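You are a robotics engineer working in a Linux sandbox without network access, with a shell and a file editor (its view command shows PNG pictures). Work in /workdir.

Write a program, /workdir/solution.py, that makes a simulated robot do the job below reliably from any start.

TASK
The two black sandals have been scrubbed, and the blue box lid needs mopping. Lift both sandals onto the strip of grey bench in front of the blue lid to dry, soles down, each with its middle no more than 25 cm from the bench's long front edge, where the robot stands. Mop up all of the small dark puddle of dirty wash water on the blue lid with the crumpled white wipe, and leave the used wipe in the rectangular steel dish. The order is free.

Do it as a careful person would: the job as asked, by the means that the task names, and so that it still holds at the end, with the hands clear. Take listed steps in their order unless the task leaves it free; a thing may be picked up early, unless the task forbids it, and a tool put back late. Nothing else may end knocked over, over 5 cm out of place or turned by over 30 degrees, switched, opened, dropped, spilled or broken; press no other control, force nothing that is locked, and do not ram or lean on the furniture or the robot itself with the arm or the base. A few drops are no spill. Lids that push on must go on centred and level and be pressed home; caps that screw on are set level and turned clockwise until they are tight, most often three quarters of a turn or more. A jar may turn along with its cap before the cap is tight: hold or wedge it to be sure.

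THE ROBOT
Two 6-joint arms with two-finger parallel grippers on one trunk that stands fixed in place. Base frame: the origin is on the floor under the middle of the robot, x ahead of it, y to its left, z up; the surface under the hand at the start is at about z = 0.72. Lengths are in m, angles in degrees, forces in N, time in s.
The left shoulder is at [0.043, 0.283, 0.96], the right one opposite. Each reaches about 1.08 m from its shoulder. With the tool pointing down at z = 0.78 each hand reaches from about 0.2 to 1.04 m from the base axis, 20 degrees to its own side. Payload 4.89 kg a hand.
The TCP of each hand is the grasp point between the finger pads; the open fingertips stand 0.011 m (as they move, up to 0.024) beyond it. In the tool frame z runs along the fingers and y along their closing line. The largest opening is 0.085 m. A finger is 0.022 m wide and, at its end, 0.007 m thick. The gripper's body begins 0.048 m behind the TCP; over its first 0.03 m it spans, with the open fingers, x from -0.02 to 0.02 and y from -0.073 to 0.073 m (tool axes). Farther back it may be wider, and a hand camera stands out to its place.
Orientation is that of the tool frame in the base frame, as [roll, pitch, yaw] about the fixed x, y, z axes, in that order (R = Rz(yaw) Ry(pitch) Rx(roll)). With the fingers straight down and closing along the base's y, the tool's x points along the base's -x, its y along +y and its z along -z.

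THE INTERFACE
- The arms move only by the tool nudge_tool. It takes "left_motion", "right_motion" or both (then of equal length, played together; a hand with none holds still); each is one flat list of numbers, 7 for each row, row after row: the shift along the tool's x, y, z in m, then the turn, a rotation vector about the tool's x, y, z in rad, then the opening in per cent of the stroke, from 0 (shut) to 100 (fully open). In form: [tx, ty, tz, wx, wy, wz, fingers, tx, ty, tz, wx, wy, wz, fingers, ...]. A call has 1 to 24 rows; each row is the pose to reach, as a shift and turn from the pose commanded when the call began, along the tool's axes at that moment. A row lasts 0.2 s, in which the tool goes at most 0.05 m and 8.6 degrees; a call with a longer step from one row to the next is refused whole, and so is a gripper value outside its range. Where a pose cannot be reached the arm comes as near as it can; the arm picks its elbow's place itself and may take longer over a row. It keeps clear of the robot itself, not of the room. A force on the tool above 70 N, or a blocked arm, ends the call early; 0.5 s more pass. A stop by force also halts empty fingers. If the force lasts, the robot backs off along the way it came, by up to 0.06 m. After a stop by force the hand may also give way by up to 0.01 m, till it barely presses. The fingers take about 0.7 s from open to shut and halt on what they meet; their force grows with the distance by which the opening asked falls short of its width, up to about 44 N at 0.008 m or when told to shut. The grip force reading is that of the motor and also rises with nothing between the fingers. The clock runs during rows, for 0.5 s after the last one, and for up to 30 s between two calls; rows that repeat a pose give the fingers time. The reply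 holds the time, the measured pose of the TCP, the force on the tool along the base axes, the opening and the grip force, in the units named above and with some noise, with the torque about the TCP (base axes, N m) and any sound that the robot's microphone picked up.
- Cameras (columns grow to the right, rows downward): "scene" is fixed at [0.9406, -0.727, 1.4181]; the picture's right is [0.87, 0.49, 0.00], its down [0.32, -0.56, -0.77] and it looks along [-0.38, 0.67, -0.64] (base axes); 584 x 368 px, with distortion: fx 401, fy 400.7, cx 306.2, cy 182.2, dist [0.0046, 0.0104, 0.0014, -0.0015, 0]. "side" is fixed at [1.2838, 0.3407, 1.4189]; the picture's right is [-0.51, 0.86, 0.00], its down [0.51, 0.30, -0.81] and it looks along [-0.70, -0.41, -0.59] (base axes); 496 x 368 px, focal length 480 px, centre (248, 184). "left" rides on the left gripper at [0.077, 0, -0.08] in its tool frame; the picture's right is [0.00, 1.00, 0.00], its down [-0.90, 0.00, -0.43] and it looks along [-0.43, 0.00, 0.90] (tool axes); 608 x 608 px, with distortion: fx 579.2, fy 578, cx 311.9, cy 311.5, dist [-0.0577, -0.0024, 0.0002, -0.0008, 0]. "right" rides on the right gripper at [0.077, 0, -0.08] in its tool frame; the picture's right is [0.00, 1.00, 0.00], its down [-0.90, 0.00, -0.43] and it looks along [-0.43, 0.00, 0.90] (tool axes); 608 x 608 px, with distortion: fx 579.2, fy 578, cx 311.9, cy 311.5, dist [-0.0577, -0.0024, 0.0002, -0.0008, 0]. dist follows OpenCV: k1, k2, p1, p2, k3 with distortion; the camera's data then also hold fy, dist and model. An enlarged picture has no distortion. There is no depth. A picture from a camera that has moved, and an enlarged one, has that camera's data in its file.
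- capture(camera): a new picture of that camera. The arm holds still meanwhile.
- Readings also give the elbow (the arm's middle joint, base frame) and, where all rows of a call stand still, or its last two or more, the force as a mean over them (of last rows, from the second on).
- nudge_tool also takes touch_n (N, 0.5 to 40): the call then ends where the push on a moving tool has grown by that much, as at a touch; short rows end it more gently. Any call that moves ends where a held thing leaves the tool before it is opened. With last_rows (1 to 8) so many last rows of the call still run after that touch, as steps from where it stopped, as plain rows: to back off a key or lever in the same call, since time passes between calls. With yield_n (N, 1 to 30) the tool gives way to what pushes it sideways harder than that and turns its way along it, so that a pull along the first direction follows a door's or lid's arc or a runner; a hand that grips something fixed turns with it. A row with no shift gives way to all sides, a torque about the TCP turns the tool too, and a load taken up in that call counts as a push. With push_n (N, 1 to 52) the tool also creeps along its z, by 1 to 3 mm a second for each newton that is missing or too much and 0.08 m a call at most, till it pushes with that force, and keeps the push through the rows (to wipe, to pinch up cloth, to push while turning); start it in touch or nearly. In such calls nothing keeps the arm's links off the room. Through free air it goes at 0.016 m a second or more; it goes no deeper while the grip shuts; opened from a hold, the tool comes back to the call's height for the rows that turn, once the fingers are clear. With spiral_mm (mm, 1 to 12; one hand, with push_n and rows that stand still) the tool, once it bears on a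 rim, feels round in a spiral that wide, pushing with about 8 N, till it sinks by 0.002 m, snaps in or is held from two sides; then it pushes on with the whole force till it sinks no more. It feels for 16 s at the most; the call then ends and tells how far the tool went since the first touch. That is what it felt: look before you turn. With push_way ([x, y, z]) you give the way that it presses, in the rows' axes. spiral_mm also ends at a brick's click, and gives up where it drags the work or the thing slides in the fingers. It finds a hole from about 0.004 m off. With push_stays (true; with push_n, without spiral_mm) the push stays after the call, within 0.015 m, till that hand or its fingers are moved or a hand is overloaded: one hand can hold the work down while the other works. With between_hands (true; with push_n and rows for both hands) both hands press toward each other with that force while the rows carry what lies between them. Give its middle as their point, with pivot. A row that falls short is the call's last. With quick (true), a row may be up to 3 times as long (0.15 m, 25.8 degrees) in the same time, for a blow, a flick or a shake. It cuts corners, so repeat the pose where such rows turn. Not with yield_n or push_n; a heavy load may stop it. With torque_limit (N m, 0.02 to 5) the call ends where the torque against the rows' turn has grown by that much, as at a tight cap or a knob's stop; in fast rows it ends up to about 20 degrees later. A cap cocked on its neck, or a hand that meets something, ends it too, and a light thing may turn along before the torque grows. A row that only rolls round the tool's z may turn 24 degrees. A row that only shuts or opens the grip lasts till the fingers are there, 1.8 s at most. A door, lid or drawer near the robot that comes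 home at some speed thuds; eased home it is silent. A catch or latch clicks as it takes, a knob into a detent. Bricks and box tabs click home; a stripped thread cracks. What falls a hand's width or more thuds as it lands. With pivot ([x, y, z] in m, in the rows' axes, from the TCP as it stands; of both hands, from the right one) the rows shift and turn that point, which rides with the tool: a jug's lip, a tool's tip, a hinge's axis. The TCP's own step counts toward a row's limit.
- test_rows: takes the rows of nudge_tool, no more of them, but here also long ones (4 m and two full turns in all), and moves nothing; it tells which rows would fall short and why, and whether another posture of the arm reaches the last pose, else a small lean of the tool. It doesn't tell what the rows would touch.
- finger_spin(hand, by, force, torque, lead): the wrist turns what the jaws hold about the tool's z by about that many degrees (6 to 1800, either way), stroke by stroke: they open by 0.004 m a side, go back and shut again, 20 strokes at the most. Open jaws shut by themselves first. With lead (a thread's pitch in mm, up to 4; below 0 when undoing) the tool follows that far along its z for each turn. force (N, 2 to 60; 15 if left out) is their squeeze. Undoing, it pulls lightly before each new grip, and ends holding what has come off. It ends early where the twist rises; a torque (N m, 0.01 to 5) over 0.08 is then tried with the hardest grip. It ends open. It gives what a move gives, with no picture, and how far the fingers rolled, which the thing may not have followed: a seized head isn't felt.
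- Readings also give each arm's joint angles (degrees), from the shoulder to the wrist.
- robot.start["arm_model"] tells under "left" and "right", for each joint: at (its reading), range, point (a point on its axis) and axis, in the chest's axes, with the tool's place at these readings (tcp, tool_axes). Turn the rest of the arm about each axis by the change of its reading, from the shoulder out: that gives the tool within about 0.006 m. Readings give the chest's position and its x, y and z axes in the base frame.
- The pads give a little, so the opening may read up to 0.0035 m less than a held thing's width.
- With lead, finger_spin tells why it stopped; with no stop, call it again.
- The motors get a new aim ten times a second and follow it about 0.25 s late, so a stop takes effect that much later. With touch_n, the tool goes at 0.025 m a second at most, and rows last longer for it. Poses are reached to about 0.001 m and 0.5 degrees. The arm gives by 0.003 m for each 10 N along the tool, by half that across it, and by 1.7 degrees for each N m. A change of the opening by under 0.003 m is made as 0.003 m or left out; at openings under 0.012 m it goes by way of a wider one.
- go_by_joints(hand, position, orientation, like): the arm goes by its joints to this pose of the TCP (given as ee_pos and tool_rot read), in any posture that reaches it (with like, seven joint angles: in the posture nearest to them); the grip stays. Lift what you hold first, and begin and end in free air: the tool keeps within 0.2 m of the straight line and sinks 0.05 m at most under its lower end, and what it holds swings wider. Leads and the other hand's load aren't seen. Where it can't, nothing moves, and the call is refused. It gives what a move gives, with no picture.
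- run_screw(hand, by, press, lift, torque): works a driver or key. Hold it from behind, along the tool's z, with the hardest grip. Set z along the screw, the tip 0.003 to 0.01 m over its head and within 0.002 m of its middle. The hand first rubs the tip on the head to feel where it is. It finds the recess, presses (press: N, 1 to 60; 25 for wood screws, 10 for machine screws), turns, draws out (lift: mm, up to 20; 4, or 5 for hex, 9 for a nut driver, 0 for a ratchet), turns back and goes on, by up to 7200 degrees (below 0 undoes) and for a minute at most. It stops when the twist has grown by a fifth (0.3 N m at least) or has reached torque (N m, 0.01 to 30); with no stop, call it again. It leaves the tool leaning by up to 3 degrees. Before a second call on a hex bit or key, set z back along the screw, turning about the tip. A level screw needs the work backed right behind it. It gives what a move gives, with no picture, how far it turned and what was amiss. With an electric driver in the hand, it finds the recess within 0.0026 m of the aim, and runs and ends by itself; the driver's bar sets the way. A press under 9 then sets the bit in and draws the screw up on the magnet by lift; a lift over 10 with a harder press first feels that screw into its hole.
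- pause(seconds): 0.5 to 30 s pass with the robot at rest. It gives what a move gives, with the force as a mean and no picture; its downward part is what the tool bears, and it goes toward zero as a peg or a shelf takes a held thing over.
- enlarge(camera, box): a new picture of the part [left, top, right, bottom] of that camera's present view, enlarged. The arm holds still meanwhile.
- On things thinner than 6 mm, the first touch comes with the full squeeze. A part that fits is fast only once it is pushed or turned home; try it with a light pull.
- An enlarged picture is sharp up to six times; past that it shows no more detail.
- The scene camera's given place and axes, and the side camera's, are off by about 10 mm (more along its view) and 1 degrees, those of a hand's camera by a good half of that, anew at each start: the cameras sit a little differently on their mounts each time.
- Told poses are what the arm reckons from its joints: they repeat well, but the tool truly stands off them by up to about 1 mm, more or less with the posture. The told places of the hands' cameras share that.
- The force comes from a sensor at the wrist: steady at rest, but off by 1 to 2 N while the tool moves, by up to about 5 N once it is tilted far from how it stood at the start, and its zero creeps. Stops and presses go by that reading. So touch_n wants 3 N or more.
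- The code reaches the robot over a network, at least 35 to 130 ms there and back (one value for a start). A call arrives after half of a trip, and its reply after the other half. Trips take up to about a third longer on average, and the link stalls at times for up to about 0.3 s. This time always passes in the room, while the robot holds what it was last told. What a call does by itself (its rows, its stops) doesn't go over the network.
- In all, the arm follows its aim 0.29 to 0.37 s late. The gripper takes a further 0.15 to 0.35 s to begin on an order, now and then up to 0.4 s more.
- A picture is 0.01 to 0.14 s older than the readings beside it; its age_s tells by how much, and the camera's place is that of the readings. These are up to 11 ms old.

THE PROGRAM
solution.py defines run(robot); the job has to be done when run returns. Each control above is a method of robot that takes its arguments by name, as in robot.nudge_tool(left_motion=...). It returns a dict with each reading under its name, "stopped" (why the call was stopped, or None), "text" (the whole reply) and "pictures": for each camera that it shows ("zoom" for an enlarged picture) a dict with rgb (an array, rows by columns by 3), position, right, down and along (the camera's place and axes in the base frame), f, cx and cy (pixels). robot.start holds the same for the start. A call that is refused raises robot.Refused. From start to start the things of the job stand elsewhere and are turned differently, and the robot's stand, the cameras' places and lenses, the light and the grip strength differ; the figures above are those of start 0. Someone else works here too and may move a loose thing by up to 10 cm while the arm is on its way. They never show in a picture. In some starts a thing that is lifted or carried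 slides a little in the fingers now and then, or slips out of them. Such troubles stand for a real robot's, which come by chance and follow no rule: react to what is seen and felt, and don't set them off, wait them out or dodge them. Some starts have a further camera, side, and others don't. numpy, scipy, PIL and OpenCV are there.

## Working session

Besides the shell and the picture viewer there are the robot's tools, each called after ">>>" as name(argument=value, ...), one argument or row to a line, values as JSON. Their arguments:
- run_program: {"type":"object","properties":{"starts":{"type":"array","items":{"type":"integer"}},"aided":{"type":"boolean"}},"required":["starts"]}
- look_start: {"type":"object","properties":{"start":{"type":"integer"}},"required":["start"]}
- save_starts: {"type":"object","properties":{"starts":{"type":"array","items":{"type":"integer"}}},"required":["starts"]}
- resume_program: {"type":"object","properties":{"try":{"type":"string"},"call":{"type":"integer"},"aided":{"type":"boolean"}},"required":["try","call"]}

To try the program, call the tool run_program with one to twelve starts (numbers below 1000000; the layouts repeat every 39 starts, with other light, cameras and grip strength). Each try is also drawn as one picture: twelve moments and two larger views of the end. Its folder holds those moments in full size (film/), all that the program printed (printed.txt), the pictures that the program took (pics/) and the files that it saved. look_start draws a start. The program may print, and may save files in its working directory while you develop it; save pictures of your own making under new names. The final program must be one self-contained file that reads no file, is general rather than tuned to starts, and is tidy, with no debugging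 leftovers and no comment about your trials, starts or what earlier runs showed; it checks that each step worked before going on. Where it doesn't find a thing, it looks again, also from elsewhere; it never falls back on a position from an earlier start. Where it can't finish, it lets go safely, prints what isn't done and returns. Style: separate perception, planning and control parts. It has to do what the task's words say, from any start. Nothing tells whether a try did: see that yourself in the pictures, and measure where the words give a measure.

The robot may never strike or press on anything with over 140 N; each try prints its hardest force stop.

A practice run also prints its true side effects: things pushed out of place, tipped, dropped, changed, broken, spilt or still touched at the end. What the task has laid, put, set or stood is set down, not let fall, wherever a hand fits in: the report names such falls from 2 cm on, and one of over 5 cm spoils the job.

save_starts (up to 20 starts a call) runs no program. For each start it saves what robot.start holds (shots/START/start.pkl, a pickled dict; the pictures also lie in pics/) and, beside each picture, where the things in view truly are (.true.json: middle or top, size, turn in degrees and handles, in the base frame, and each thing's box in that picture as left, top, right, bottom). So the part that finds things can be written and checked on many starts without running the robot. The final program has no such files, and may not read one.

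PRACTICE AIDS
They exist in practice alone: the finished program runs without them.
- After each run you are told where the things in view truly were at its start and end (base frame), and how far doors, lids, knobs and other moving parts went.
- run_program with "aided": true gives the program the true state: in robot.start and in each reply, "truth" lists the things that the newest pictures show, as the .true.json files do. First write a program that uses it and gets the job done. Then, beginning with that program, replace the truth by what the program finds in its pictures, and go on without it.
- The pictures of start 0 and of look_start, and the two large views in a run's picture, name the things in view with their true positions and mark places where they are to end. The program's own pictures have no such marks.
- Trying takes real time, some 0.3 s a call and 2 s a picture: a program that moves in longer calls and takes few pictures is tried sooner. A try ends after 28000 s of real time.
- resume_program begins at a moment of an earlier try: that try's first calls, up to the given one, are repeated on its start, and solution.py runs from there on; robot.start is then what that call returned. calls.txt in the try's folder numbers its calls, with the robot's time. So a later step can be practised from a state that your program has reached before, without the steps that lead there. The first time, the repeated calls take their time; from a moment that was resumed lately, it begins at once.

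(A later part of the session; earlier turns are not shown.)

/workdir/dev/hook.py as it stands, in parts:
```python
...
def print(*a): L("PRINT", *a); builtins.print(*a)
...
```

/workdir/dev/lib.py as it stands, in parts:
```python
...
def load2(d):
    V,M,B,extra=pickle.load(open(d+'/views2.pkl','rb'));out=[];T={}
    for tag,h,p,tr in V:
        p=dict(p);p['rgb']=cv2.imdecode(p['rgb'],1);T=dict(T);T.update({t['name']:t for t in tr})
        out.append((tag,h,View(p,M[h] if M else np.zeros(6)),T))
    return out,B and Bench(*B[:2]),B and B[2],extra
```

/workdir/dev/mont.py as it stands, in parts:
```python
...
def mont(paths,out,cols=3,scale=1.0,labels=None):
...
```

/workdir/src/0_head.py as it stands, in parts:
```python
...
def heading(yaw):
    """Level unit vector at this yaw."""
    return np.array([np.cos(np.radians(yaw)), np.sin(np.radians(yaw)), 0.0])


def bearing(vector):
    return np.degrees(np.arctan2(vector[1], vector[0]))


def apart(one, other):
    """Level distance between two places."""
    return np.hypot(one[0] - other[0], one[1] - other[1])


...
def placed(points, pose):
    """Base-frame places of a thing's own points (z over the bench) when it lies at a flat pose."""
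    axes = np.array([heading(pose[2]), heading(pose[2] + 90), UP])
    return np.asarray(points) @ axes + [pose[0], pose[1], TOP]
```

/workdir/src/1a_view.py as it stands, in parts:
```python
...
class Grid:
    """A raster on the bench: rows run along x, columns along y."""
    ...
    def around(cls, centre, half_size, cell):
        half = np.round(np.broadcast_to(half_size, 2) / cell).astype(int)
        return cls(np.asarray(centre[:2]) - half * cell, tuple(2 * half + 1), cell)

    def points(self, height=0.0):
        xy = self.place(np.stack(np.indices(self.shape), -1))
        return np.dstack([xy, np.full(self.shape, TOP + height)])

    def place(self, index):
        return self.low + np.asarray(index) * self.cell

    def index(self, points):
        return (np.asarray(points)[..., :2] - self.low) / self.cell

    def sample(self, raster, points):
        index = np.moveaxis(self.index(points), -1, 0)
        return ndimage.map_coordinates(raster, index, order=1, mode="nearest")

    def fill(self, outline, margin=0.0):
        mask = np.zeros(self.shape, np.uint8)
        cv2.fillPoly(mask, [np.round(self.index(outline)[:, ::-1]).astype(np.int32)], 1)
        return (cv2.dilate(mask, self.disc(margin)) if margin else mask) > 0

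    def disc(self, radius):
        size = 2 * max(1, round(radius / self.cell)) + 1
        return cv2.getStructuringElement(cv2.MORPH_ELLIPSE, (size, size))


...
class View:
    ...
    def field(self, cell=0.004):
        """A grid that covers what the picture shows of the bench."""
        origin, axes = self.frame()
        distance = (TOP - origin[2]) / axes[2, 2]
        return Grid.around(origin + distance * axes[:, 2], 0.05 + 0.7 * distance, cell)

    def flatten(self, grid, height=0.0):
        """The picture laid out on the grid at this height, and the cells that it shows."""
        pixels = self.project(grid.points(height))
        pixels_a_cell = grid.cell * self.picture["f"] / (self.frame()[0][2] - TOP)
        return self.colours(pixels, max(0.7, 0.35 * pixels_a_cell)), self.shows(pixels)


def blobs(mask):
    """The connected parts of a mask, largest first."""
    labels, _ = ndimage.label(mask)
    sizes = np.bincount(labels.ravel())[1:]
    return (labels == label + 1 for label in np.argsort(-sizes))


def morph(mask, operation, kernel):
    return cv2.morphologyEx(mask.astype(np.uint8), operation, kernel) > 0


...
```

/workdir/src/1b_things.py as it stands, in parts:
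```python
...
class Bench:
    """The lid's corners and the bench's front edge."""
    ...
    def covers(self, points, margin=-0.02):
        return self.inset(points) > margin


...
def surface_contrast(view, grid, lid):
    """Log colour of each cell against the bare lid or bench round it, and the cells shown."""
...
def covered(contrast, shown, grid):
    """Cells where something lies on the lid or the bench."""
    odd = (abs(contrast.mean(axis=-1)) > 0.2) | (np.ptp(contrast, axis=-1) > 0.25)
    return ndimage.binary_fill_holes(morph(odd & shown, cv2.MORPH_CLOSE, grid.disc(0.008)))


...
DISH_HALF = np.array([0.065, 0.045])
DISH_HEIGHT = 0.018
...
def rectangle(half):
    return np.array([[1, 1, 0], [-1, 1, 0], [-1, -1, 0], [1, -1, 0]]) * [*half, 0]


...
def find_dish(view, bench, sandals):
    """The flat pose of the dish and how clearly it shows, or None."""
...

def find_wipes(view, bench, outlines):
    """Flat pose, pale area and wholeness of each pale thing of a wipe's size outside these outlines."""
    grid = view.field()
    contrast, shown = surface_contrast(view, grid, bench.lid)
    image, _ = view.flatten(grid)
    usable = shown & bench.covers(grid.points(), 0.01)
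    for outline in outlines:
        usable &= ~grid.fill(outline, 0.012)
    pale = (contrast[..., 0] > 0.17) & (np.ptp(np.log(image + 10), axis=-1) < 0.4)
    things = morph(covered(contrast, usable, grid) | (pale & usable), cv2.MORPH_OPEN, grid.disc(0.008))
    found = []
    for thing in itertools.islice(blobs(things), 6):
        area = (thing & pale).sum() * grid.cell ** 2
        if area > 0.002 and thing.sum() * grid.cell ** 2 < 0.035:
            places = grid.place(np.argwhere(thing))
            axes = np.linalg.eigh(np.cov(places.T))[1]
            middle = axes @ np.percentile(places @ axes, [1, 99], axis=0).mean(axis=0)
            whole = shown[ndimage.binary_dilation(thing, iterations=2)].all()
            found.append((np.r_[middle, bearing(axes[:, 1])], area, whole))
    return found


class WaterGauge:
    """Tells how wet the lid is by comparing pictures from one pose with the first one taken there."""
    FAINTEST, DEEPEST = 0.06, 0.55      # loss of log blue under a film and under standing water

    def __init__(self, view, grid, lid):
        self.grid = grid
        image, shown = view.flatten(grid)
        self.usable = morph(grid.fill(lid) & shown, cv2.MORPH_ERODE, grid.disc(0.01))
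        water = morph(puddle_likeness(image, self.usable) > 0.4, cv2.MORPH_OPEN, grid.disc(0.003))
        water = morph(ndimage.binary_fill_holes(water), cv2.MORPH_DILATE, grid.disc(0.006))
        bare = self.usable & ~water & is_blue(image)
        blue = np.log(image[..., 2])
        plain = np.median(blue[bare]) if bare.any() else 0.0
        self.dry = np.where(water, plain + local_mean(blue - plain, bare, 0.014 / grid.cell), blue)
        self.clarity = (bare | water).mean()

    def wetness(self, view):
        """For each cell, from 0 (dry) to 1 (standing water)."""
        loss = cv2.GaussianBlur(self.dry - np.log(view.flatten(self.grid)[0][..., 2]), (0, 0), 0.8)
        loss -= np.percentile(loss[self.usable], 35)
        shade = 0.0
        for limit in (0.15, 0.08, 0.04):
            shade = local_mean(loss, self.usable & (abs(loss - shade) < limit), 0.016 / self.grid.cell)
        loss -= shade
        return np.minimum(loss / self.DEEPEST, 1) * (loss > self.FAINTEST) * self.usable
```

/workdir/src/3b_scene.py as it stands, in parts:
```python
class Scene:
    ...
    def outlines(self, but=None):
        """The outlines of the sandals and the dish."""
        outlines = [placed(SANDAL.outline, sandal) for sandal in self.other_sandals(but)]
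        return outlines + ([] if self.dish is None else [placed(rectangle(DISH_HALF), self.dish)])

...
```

```bash
cd /workdir; cat dev/hook.py dev/lib.py dev/v5.py dev/s1.sh dev/s2.sh dev/build.sh dev/x10.py; ls runs | tail -40; ls dev
```

```text
# ---- development hook (not part of the final program) ----
import builtins, pickle, time, traceback
np.set_printoptions(precision=4, suppress=True, linewidth=200)
_log = open("log.txt", "w"); _S = {"clock": 0, "truth": {}, "views": [], "last": None}
def L(*a): builtins.print("%6.1f" % _S["clock"], *a, file=_log, flush=True)
def print(*a): L("PRINT", *a); builtins.print(*a)
class _Robot:
    def __init__(s, r): s.r = r; s.start = r.start; s.Refused = r.Refused; s.n = 0
    def __getattr__(s, name):
        def call(**k):
            r = getattr(s.r, name)(**k); s.n += 1
            _S["clock"] = r.get("clock", _S["clock"]); _S["last"] = r
            for t in r.get("truth") or []: _S["truth"][t["name"]] = t
            if name == "capture":
                import sys
                f = sys._getframe(); tags = []
                while f: tags.append(f.f_code.co_name); f = f.f_back
                pic = dict(r["pictures"][k["camera"]]); pic["rgb"] = cv2.imencode(".png", pic["rgb"])[1]
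                _S["views"].append(("/".join(tags[2:5]), k["camera"], pic, r.get("truth") or []))
            if name == "nudge_tool":
                h = "left" if "left_motion" in k else "right"
                o = {a: b for a, b in k.items() if "motion" not in a and a != "push_way"}
                if r["stopped"] or r[h + "_ee_pos"][2] < .80:
                    L("   #%d" % s.n, h, r[h + "_ee_pos"], "F", r[h + "_wrist_force"], "w", r[h + "_gripper_width"], r[h + "_finger_force"], o or "", _held(r, h), (r["stopped"] or "")[:110])
            return r
        return call
def _held(r, h):
    out = ""
    for t in r.get("truth") or []:
        if "centre" in t and apart(t["centre"], r[h + "_ee_pos"]) < .14:
            if "sandal" in t["name"]: out += " S[%.3f %.3f %d t%d f%d]" % (*t["centre"][:2], t["yaw"], t["tilt"], 1000 * (t["foot_top_z"][0] - .72))
            if "wipe" in t["name"]: out += " W[%.3f %.3f %.3f lo%d top%d]" % (*t["centre"], 1000 * (min(c[2] for c in t["own_corners"]) - .72), 1000 * (t["top_z"] - .72))
    return out
def _brief(v):
    if isinstance(v, SoleGrasp): return "%s %d,%d T%d t%d" % (v.hand, *(1e3 * np.array(v.tip)), round(v.turn), v.tilt)
    if isinstance(v, np.ndarray) and v.ndim == 2: return v[-1, :3].round(3)
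    if isinstance(v, (tuple, list)): return [_brief(x) for x in v]
    return v
def _err(state, names):
    ts = [_S["truth"][n] for n in names if n in _S["truth"]]
    if state is None or not ts: return ""
    t = min(ts, key=lambda t: apart(t["centre"], state))
    return "ERR %s dyaw %.1f tilt %s z %s" % (np.round((state[:2] - t["centre"][:2]) * 1e3, 1), nearest_turn(state[2] - t.get("yaw", 0), 0, 360 if len(names) > 1 else 180), t.get("tilt"), t["centre"][2])
_SN = ["black left sandal", "black right sandal"]
def _wrap(owner, name, names=None):
    f = owner[name] if isinstance(owner, dict) else getattr(owner, name)
    def g(*a, **k):
        t = time.process_time(); v = f(*a, **k)
        L(name, str(_brief(v)).replace("\n", "").replace("array", ""), _err(v, names) if names else "", "cpu %.1f" % (time.process_time() - t))
        return v
    owner.__setitem__(name, g) if isinstance(owner, dict) else setattr(owner, name, g)
for _n in ("fit_mount", "plan_lift", "plan_tow", "plan_pinch", "plan_carry_height", "dry_sandals", "mop_puddle", "stow_wipe"): _wrap(globals(), _n)
_wrap(Scene, "inspect_sandal", _SN); _wrap(Scene, "inspect_wipe", ["white wipe"]); _wrap(Scene, "wipes_in"); _wrap(Scene, "wipe_in_dish")
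_fd = find_dish
def find_dish(*a):
    v = _fd(*a)
    if "scene" in _S: L("find_dish", v and (round(v[1], 2), _err(v[0], ["steel dish for used swabs"])))
    return v
_wt = WaterGauge.wetness
def _wetness(s, view):
    v = _wt(s, view); L("wet %.0f max %.2f clarity %.2f" % (v.sum(), v.max(), s.clarity)); return v
WaterGauge.wetness = _wetness
_ft = Scene.find_things
def _find_things(s, views):
    _ft(s, views); _S["scene"] = s
    L("things", s.bench.front, s.puddle, [_err(x, _SN) for x in s.sandals], "dish", _err(s.dish, ["steel dish for used swabs"]), "wipe", s.wipe, _err(s.wipe, ["white wipe"]))
Scene.find_things = _find_things
_run = run
def run(robot):
    try: _run(_Robot(robot))
    except Exception: L(traceback.format_exc()); builtins.print('CRASH', traceback.format_exc()[-200:])
    finally:
        s = _S.get("scene")
        pickle.dump((_S["views"], s and {h: s.hands[h].mount for h in SIDES}, s and (s.bench.lid, s.bench.front, s.clutter), _S.get("extra")), open("views2.pkl", "wb")); L("end")

_dab = Mop.dab
def _dab2(s, place, aside):
    L("dab", (1e3 * (place - s.scene.puddle)).round()); _S.setdefault("extra", []).append((len(_S["views"]), place, s.scene.puddle)); _dab(s, place, aside)
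Mop.dab = _dab2
import glob as _g
for _f in sorted(_g.glob('src/[01]*.py')):exec(compile(open(_f).read(),_f,'exec'))
import pickle,sys,glob,time
sys.path.insert(0,'dev');from mont import mont
np.set_printoptions(precision=4,suppress=True,linewidth=170)
def load(d):
    V=pickle.load(open(d+'/views.pkl','rb'));M={h:np.zeros(6) for h in SIDES}
    return [(tag,h,View(p,M[h]),{t['name']:t for t in tr}) for tag,h,p,tr in V],M
def load2(d):
    V,M,B,extra=pickle.load(open(d+'/views2.pkl','rb'));out=[];T={}
    for tag,h,p,tr in V:
        p=dict(p);p['rgb']=cv2.imdecode(p['rgb'],1);T=dict(T);T.update({t['name']:t for t in tr})
        out.append((tag,h,View(p,M[h] if M else np.zeros(6)),T))
    return out,B and Bench(*B[:2]),B and B[2],extra
exec(open('dev/lib.py').read())
ims=[];lab=[]
for d in sys.argv[1:]:
    V,bench,cl,ex=load2(d)
    for tag,h,v,T in V:
        if 'wipe_in_dish' in tag or 'stow' in tag or (tag.startswith('close_views/inspect_dish') and False):
            ims.append(v.picture['rgb'][...,::-1]);lab.append(d[-7:]+tag[:20])
    last=[x for x in V if x[0].startswith('look/close_views/inspect_dish')][-1];ims.append(last[2].picture['rgb'][...,::-1]);lab.append(d[-7:])
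    W=[x for x in V if 'wetness' in x[0] or x[0].startswith('__init__')]
    ims.append(W[-1][2].picture['rgb'][...,::-1]);lab.append('last watch')
    ims.append(W[3][2].picture['rgb'][...,::-1]);lab.append('first watch')
mont(ims,'view/a.png',3,.75,lab)
#!/bin/sh
for d in "$@"; do echo "== $d"; grep -v '   #' $d/log.txt | grep -v 'plan_lift None\|PRINT None' | sed 's/ cpu.*//; s/tilt 0 z 0.76//g; s/  */ /g' | cut -c1-${W:-150}; done
#!/bin/sh
for d in "$@"; do echo "== $d"; grep ' wet \| dab \|PRINT\|plan_pinch\|wipe_in_dish' $d/log.txt | sed 's/ cpu.*//; s/ max.*//; s/^ *[0-9.]* //; s/  */ /g; s/wet //; s/dab \[ */[/; s/\.\]/]/; s/\. /,/' | tr '\n' ' '; echo; done
#!/bin/sh
# usage: dev/build.sh [extra files appended after the sources]
cat src/*.py "$@" > solution.py && python3 -c "import ast;ast.parse(open('solution.py').read())" && wc -l solution.py


import builtins,random,os,pickle
random.seed(os.urandom(8))
_log=open('log.txt','w')
np.set_printoptions(precision=0,suppress=True,linewidth=200)
def run(robot):
    Hs={h:Hand(robot,h) for h in SIDES};last={t['name']:t for t in robot.start['truth']};H=Hs['right'];Hs['left'].rest();pics=[]
    def T(n):
        for t in H.reply['truth']:last[t['name']]=t
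        return last[n]
    def P(*a):builtins.print(*a,file=_log,flush=True)
    def D():t=T('steel dish for used swabs');return np.r_[t['centre'][:2],t['yaw']]
    def W():
        t=T('white wipe');d=D();e=np.array(t['centre'][:2])-d[:2]
        return '(%d,%d z%d)'%(1e3*e@heading(d[2])[:2],1e3*e@heading(d[2]+90)[:2],1e3*(t['centre'][2]-.72))
    def pinch(p,opening):
        H.fly(p.at_height(.11));H.opening=opening;H.follow(p.at_height(.055));H.follow(p.at_height(0),step=.005,touch_n=4)
        H.grip(opening*2/3,opening/3,0,push_n=4);H.follow(p,step=.015)
    w=np.r_[T('white wipe')['centre'][:2]+np.array([-.004,-.012]),85.];p=Pose(np.r_[w[:2],TOP+WIPE_CARRY],-5.);pinch(p,100)
    for i in range(3):H.follow(p.at_height(.04),p.at_height(DAB_HEIGHT),p.at_height(DAB_HEIGHT),p.at_height(DAB_HEIGHT),p.at_height(.05),p,step=.012)
    variants=[(25,0),(50,0),(100,0),(25,1),(12,0),(50,2)];random.shuffle(variants)
    for i,(op,extra) in enumerate(variants[:4]):
        d=D();yaw=nearest_turn(d[2]+90,H.pose.yaw,180);p=H.arm.wound(Pose(np.r_[d[:2],TOP+WIPE_CARRY],yaw));w0=H.width
        H.follow(p,step=.03);out='i%d op%d x%d w%.1f hang%s'%(i,op,extra,w0*1e3,W())
        H.follow(p.at_height(.02),step=.005,touch_n=4);out+=' h%d%s'%(1e3*(H.pose.position[2]-.72),W());low=H.pose
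        H.grip(op);out+=' open'+W()
        if extra==1:H.follow(low.shifted(UP*.015),low.shifted(UP*.003),low.shifted(UP*.015),step=.015)
        if extra==2:H.follow(low.shifted(UP*.015));H.grip(20)
        for h in(.05,.07,.1,.135):H.follow(low.at_height(h),step=.015);out+=' '+W()
        H.grip(100);out+=' full'+W()
        H.fly(H.arm.view_pose(d,.36,H.pose.yaw));r=robot.capture(camera='right');pic=dict(r['pictures']['right']);pic['rgb']=cv2.imencode('.png',pic['rgb'])[1];pics.append(('rel','right',pic,r['truth']))
        P(out,'dish',(D()-d)*[1e3,1e3,1])
        if i<3:
            c=np.array(T('white wipe')['centre']);pl=plan_pinch(H.arm,np.r_[c[:2],D()[2]],D(),Room(np.zeros(WORKSPACE.shape,bool),[placed(rectangle((.01,.01)),[1.1,.6,0])]),H.pose.yaw)
            pinch(*pl);P('   repinch op%d off%s w%.1f'%(pl[1],1e3*(pl[0].position-c)[:2],H.width*1e3),W(),'dish',(D()-d)*[1e3,1e3,1])
            if H.width<.0009:break
    pickle.dump((pics,None,None,None),open('views2.pkl','wb'))
020_start3
021_start0
021_start2
021_start3
022_start3
022_start8
023_start10
023_start3
024_start3
024_start8
025_start3
026_start10
026_start3
026_start8
027_start2
028_start0
028_start12
028_start16
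028_start17
028_start21
028_start22
028_start25
028_start3
028_start8
028_start9
029_start25
029_start9
030_start0
030_start20
030_start22
031_start22
031_start3
032_start1
032_start13
032_start14
032_start22
032_start24
032_start3
032_start4
032_start7
base.py
build.sh
c1.py
e1.py
e10.py
e11.py
e12.py
e13.py
e14.py
e2.py
e3.py
e4.py
e5.py
e6.py
e7.py
e8.py
e9.py
fit2.py
fitshape.py
hook.py
layouts.py
lib.py
mont.py
mounts.pkl
p1.py
p2.py
p3.py
per0.py
reach.py
s1.sh
s2.sh
showmop.py
showmop2.py
sum6.py
t1.py
t2.py
t3.py
t4.py
v1.py
v2.py
v3.py
v4.py
v5.py
wetq.py
x1.py
x10.py
x2.py
x3.py
x4.py
x5.py
x6.py
x7.py
x8.py
x9.py
```

```bash
cd /workdir; cat dev/mont.py; cat > dev/v6.py <<'E'
exec(open('dev/lib.py').read())
ims=[];lab=[]
for d in ['runs/031_start22','runs/031_start3']:
    V,bench,cl,ex=load2(d)
    last=[x for x in V if x[0].startswith('look/close_views/inspect_dish')]
    for x in last: ims.append(x[2].picture['rgb'][...,::-1]);lab.append(d[-7:])
for d in sorted(glob.glob('runs/032_*'))[:4]:
    V,bench,cl,ex=load2(d)
    for x in V[:2]: ims.append(x[2].picture['rgb'][...,::-1]);lab.append(d[-7:])
mont(ims,'view/a.png',4,.62,lab)
E
python3 dev/v6.py
```

```text
import sys, cv2, numpy as np, os
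def mont(paths,out,cols=3,scale=1.0,labels=None):
    ims=[]
    for i,p in enumerate(paths):
        im=cv2.imread(p) if isinstance(p,str) else p
        if im is None: continue
        if scale!=1: im=cv2.resize(im,None,fx=scale,fy=scale,interpolation=cv2.INTER_AREA if scale<1 else cv2.INTER_CUBIC)
        im=im.copy()
        cv2.putText(im,str(labels[i]) if labels else (p[-28:] if isinstance(p,str) else str(i)),(4,14),0,0.5,(0,255,255),1)
        ims.append(im)
    h=max(i.shape[0] for i in ims); w=max(i.shape[1] for i in ims)
    rows=(len(ims)+cols-1)//cols
    M=np.zeros((rows*h,cols*w,3),np.uint8)
    for k,im in enumerate(ims):
        M[k//cols*h:k//cols*h+im.shape[0],k%cols*w:k%cols*w+im.shape[1]]=im
    cv2.imwrite(out,M)
if __name__=='__main__':
    mont(sys.argv[4:],sys.argv[1],int(sys.argv[2]),float(sys.argv[3]))
```

View /workdir/view/a.png

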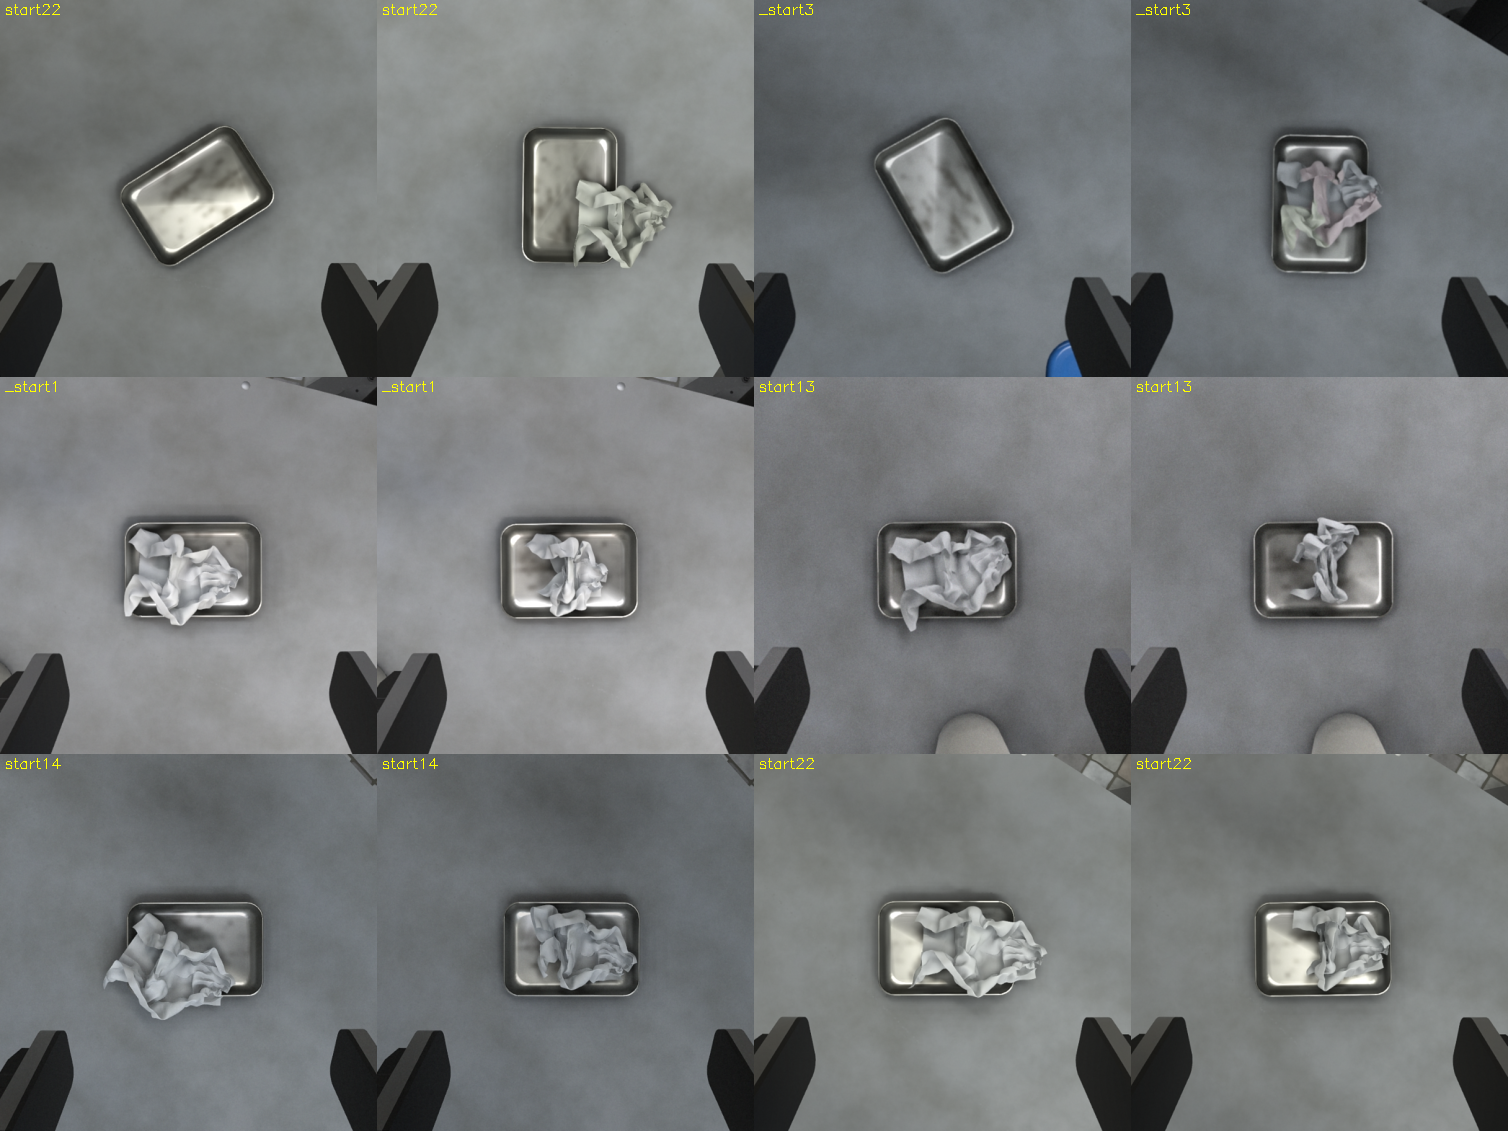

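```bash
cd /workdir; cat > dev/v7.py <<'E'
exec(open('dev/lib.py').read())
def creases(view, grid):
    image, shown = view.flatten(grid, 0.012)
    light = np.log(image[..., 1] + 10)
    fine = cv2.GaussianBlur(light,(0,0),0.0008/grid.cell) - cv2.GaussianBlur(light, (0, 0), 0.002 / grid.cell)
    return cv2.GaussianBlur(abs(fine), (0, 0), 0.003 / grid.cell), image
ims=[];lab=[];S=[]
for d in ['runs/031_start22','runs/031_start3']:
    V,bench,cl,ex=load2(d)
    S+=[(d,x) for x in V if x[0].startswith('look/close_views/inspect_dish')]
for d in sorted(glob.glob('runs/032_*'))[:4]:
    V,bench,cl,ex=load2(d)
    S+=[(d,x) for x in V[:2]]
for d,(tag,h,v,T) in S:
    t=T['steel dish for used swabs'];g=Grid.around(t['centre'],.12,.001)
    c,im=creases(v,g)
    print(d,np.percentile(c,[25,50,75,90,99]))
    ims.append(np.hstack([im[...,::-1].clip(0,255).astype(np.uint8),cv2.applyColorMap((c/.06*255).clip(0,255).astype(np.uint8),cv2.COLORMAP_JET)]));lab.append(d[-7:])
mont(ims,'view/a.png',3,1,lab)
E
python3 dev/v7.py
```

```text
runs/031_start22 [0.0018 0.0022 0.0087 0.0525 0.1236]
runs/031_start22 [0.0018 0.0023 0.0174 0.0621 0.119 ]
runs/031_start3 [0.0024 0.0029 0.0083 0.0478 0.1172]
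runs/031_start3 [0.0024 0.0029 0.0176 0.0617 0.1283]
runs/032_start1 [0.002  0.0024 0.0186 0.0595 0.132 ]
runs/032_start1 [0.0019 0.0024 0.0154 0.0659 0.1276]
runs/032_start13 [0.0038 0.0044 0.0202 0.0638 0.1142]
runs/032_start13 [0.0036 0.0042 0.0132 0.0701 0.1163]
runs/032_start14 [0.0027 0.0032 0.0177 0.0568 0.1269]
runs/032_start14 [0.0029 0.0034 0.015  0.0614 0.1277]
runs/032_start22 [0.0018 0.0023 0.0173 0.0582 0.1397]
runs/032_start22 [0.0018 0.0022 0.011  0.0663 0.1471]
```

View /workdir/view/a.png

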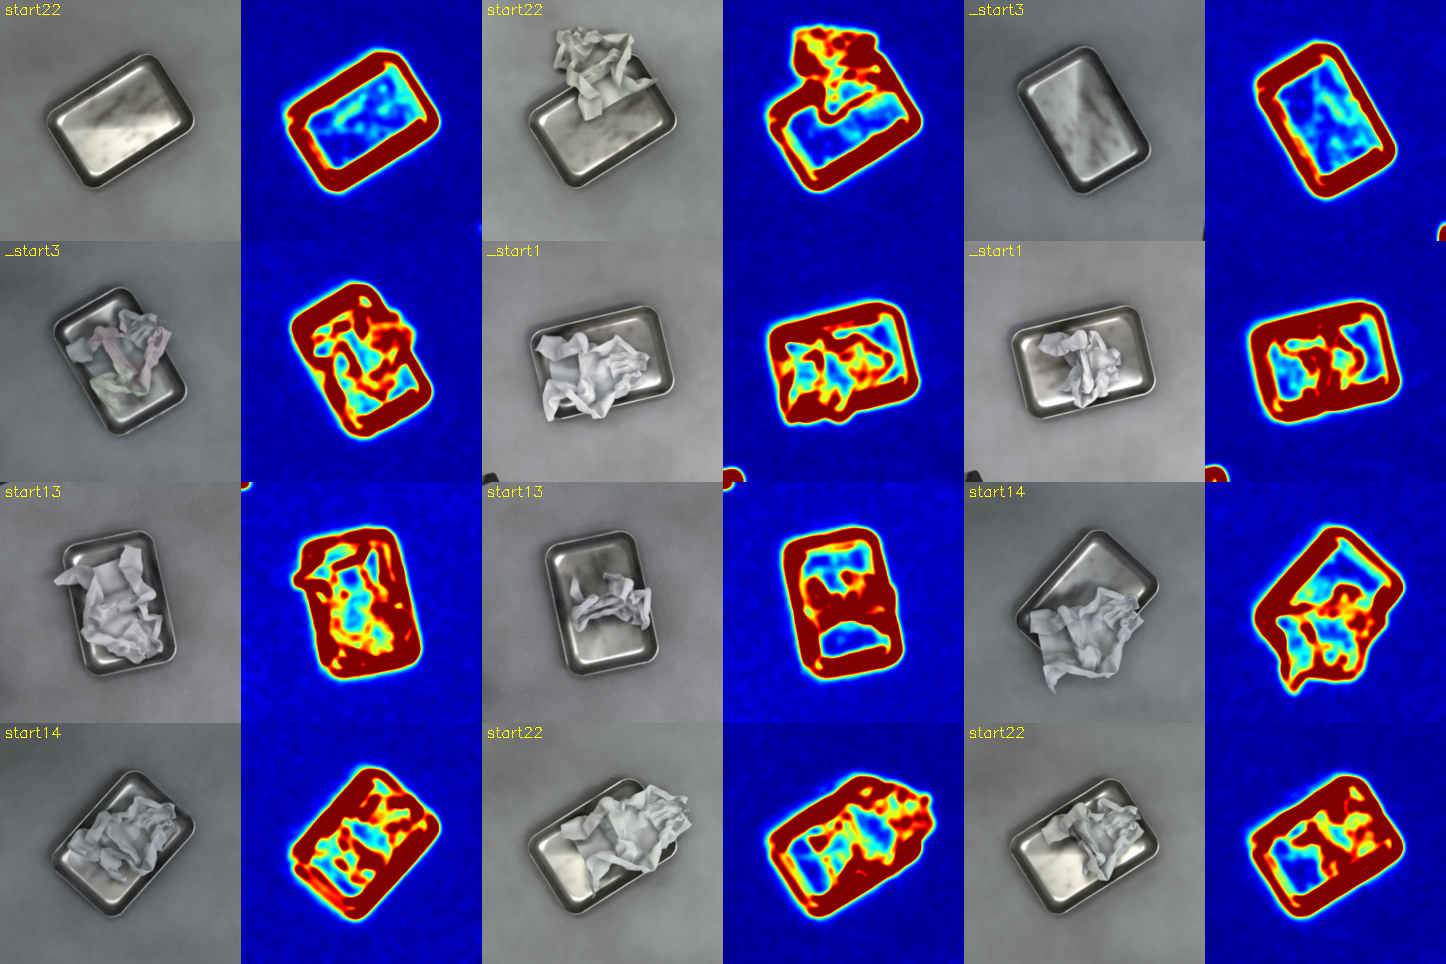

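```bash
cd /workdir; python3 - <<'E'
import re
p='src/1b_things.py';s=open(p).read()
old=s[s.index("def find_wipes("):s.index("class WaterGauge")]
new='''def is_creased(view, grid):
    """Cells with fine folds or sharp edges; the bench, the lid and the dish's floor are smooth."""
    image, shown = view.flatten(grid, DISH_HEIGHT)
    light = np.log(image[..., 1] + 10)
    folds = cv2.GaussianBlur(light, (0, 0), 0.0008 / grid.cell) - cv2.GaussianBlur(light, (0, 0), 0.002 / grid.cell)
    return (cv2.GaussianBlur(abs(folds), (0, 0), 0.003 / grid.cell) > 0.03) & shown


def flat_pose(places):
    """The middle of these places, and the bearing of their long axis."""
    axes = np.linalg.eigh(np.cov(places.T))[1]
    return np.r_[axes @ np.percentile(places @ axes, [1, 99], axis=0).mean(axis=0), bearing(axes[:, 1])]


def find_wipes(view, bench, outlines, soiled=False):
    """Flat pose, area of cloth and wholeness of each thing like the wipe outside these outlines.

    A clean wipe is paler than what it lies on. A soiled one may show by its creases alone.
    """
    grid = view.field(0.001 if soiled else 0.004)
    contrast, shown = surface_contrast(view, grid, bench.lid)
    image, _ = view.flatten(grid)
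    usable = shown & bench.covers(grid.points(), 0.01)
    for outline in outlines:
        usable &= ~grid.fill(outline, 0.012)
    cloth = contrast[..., 0] > 0.17
    if soiled:
        cloth |= ndimage.binary_fill_holes(is_creased(view, grid) & usable) & (contrast[..., 0] > -0.4)
    cloth &= usable & (np.ptp(np.log(image + 10), axis=-1) < 0.4)
    things = morph(covered(contrast, usable, grid) | cloth, cv2.MORPH_OPEN, grid.disc(0.008))
    found = []
    for thing in itertools.islice(blobs(things), 6):
        area = (thing & cloth).sum() * grid.cell ** 2
        if area > 0.002 and thing.sum() * grid.cell ** 2 < 0.035:
            whole = shown[morph(thing, cv2.MORPH_DILATE, grid.disc(0.008))].all()
            found.append((flat_pose(grid.place(np.argwhere(thing))), area, whole))
    return found


def find_wipe_on_dish(view, dish):
    """The flat pose of a wipe that lies in or on the dish, and its area beyond the rim; or None."""
    grid = Grid.around(dish, 0.14, 0.001)
    body, floor = (grid.fill(placed(rectangle(DISH_HALF + margin), dish)) for margin in (0.007, -0.02))
    creased = is_creased(view, grid)
    if creased[floor].mean() < 0.12:
        return None
    heap = morph(ndimage.binary_fill_holes(creased | body), cv2.MORPH_OPEN, grid.disc(0.004))
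    beyond = next(part for part in blobs(heap) if part[floor].any()) & ~body
    middle = flat_pose(grid.place(np.argwhere(beyond | creased & floor)))[:2]
    return np.r_[middle, dish[2]], beyond.sum() * grid.cell ** 2


'''
open(p,'w').write(s.replace(old,new))
E
cat > dev/v8.py <<'E'
exec(open('dev/lib.py').read())
S=[]
for d in ['runs/031_start22','runs/031_start3']:
    V,bench,cl,ex=load2(d)
    S+=[(d,x) for x in V if x[0].startswith('look/close_views/inspect_dish')]
for d in sorted(glob.glob('runs/032_*')):
    V,_,cl,ex=load2(d)
    S+=[(d,x) for x in V]
big=Bench(np.array([[.6,-.15],[1.2,-.15],[1.2,.9],[.6,.9]]),np.array([.1,.15,0]))
for d,(tag,h,v,T) in S:
    t=T['steel dish for used swabs'];f=find_dish(v,big,[])
    dish=f[0];r=find_wipe_on_dish(v,dish);w=np.array(T['white wipe']['centre'])
    g=Grid.around(dish,.14,.001);fl=g.fill(placed(rectangle(DISH_HALF-.02),dish))
    e=w[:2]-t['centre'][:2];loc=np.array([e@heading(t['yaw'])[:2],e@heading(t['yaw']+90)[:2]])
    print(d[-7:],'dish %.2f err %.0f'%(f[1],1e3*apart(dish,t['centre'])),'floor %.2f'%is_creased(v,g)[fl].mean(),'true off',(1e3*loc).round(),r and ('est off %.0f err %.0f beyond %.0f'%(1e3*apart(r[0],dish),1e3*apart(r[0]-np.r_[dish[:2]-t['centre'][:2],0],w),r[1]*1e6)))
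E
python3 dev/v8.py
```

```text
start22 dish 0.58 err 0 floor 0.01 true off [152. 252.] None
start22 dish 0.47 err 8 floor 0.37 true off [-22. -50.] est off 14 err 41 beyond 2537
_start3 dish 0.60 err 8 floor 0.06 true off [-187.  264.] None
_start3 dish 0.51 err 1 floor 0.71 true off [ 6. -6.] est off 16 err 12 beyond 174
_start1 dish 0.48 err 2 floor 0.67 true off [-12.  -7.] est off 2 err 12 beyond 129
_start1 dish 0.59 err 1 floor 0.60 true off [ 1. -2.] est off 10 err 12 beyond 48
_start1 dish 0.58 err 0 floor 0.41 true off [-3. -2.] est off 8 err 8 beyond 0
_start1 dish 0.57 err 1 floor 0.41 true off [-8. -3.] est off 10 err 6 beyond 21
start13 dish 0.53 err 1 floor 0.67 true off [5. 1.] est off 10 err 12 beyond 130
start13 dish 0.55 err 8 floor 0.59 true off [-0.  8.] est off 18 err 18 beyond 541
start13 dish 0.48 err 1 floor 0.39 true off [ 7. -7.] est off 8 err 9 beyond 0
start13 dish 0.59 err 6 floor 0.45 true off [ 5. -0.] est off 18 err 13 beyond 472
start14 dish 0.36 err 2 floor 0.49 true off [-22. -19.] est off 36 err 7 beyond 1344
start14 dish 0.64 err 2 floor 0.69 true off [6. 0.] est off 4 err 2 beyond 0
start14 dish 0.66 err 2 floor 0.45 true off [-5. -5.] est off 5 err 2 beyond 3
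start14 dish 0.66 err 3 floor 0.33 true off [ 3. -1.] est off 3 err 1 beyond 0Traceback (most recent call last):
  File "/workdir/dev/v8.py", line 12, in <module>
    dish=f[0];r=find_wipe_on_dish(v,dish);w=np.array(T['white wipe']['centre'])
         ~^^^
TypeError: 'NoneType' object is not subscriptable
```

```bash
cd /workdir; cat > dev/v9.py <<'E'
exec(open('dev/lib.py').read())
S=[]
for d in ['runs/031_start22','runs/031_start3']:
    V,bench,cl,ex=load2(d)
    S+=[(d,x) for x in V if x[0].startswith('look/close_views/inspect_dish')]
for d in sorted(glob.glob('runs/032_*')):
    V,_,cl,ex=load2(d)
    S+=[(d,x) for x in V]
big=Bench(np.array([[.6,-.15],[1.2,-.15],[1.2,.9],[.6,.9]]),np.array([.1,.15,0]))
ims=[];lab=[]
for d,(tag,h,v,T) in S:
    t=T['steel dish for used swabs'];f=find_dish(v,big,[])
    if f is None or apart(f[0],t['centre'])>.004 or f[1]<.4:
        g=Grid.around(t['centre'],.1,.0006);im=v.flatten(g,DISH_HEIGHT)[0][...,::-1].clip(0,255).astype(np.uint8).copy()
        for pose,c in ((f and f[0],(0,0,255)),(np.r_[t['centre'][:2],t['yaw']],(0,255,0))):
            if pose is not None:cv2.polylines(im,[g.index(placed(rectangle(DISH_HALF),pose))[:,::-1].round().astype(np.int32)],True,c,1)
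        ims.append(im);lab.append(d[-7:]+' %.2f'%(f[1] if f else 0))
mont(ims,'view/a.png',4,1,lab)
E
python3 dev/v9.py
```

```text
(no output)
```

View /workdir/view/a.png

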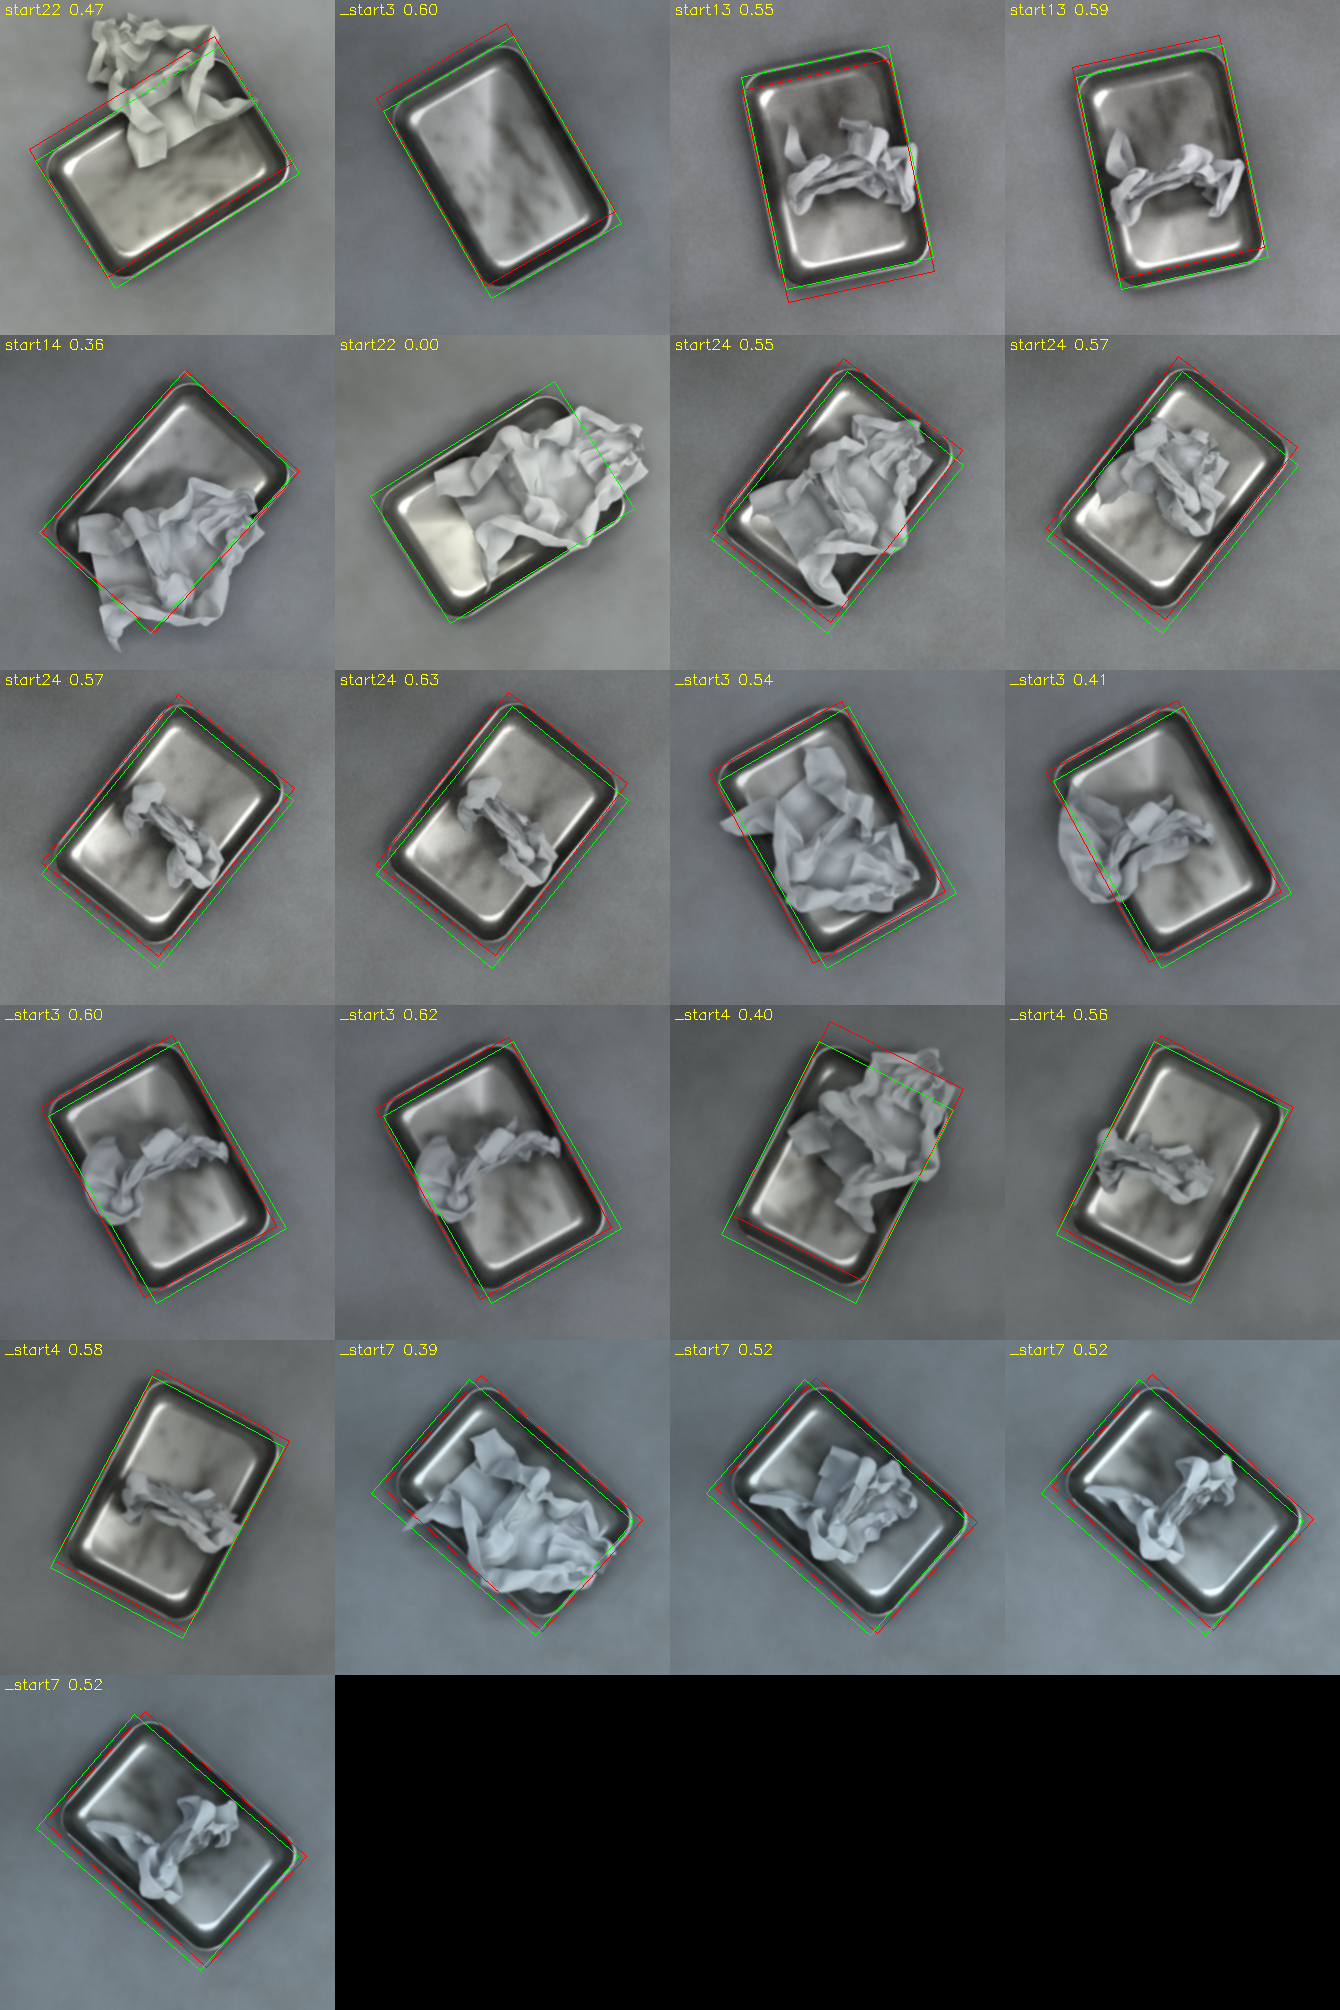

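```bash
cd /workdir; ls runs/*/views2.pkl | tr '\n' ' '; cat > dev/v10.py <<'E'
exec(open('dev/lib.py').read())
import matplotlib;matplotlib.use('Agg');import matplotlib.pyplot as plt
S=[]
for d in sorted(glob.glob('runs/03[01]_*')):
    if not glob.glob(d+'/views2.pkl'):continue
    V,bench,cl,ex=load2(d)
    S+=[(d,x) for x in V if x[0].startswith('look/close_views/inspect_dish')]
for d in sorted(glob.glob('runs/032_*')):
    V,_,cl,ex=load2(d)
    S+=[(d,x) for x in V[2:3]]
fig,ax=plt.subplots(4,4,figsize=(16,12));ax=ax.ravel()
for a,(d,(tag,h,v,T)) in zip(ax,S):
    t=T['steel dish for used swabs'];pose=np.r_[t['centre'][:2],t['yaw']]
    g=Grid.around(pose,.1,.0004);light=np.log(v.flatten(g,DISH_HEIGHT)[0][...,1]+10)
    o=np.arange(-.02,.015,.0003)
    for n in (1,1j,-1,-1j):
        line=n*(1+1j*np.linspace(-.6,.6,20));line=line.real*DISH_HALF[0]+1j*line.imag*DISH_HALF[1]
        P=(line[None]+n*o[:,None])*np.exp(1j*np.radians(pose[2]))
        a.plot(o*1e3,np.median(g.sample(light,np.stack([pose[0]+P.real,pose[1]+P.imag],-1)),axis=1))
    a.set_title(d[-11:]);a.grid()
plt.tight_layout();plt.savefig('view/a.png',dpi=80)
E
python3 dev/v10.py
```

```text
runs/019_start0/views2.pkl runs/019_start17/views2.pkl runs/019_start2/views2.pkl runs/019_start25/views2.pkl runs/019_start3/views2.pkl runs/019_start9/views2.pkl runs/020_start3/views2.pkl runs/025_start3/views2.pkl runs/027_start2/views2.pkl runs/028_start0/views2.pkl runs/028_start12/views2.pkl runs/028_start16/views2.pkl runs/028_start17/views2.pkl runs/028_start21/views2.pkl runs/028_start22/views2.pkl runs/028_start25/views2.pkl runs/028_start3/views2.pkl runs/028_start8/views2.pkl runs/028_start9/views2.pkl runs/031_start22/views2.pkl runs/031_start3/views2.pkl runs/032_start1/views2.pkl runs/032_start13/views2.pkl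 runs/032_start14/views2.pkl runs/032_start22/views2.pkl runs/032_start24/views2.pkl runs/032_start3/views2.pkl runs/032_start4/views2.pkl runs/032_start7/views2.pkl Traceback (most recent call last):
  File "/workdir/dev/v10.py", line 2, in <module>
    import matplotlib;matplotlib.use('Agg');import matplotlib.pyplot as plt
    ^^^^^^^^^^^^^^^^^
ModuleNotFoundError: No module named 'matplotlib'
```

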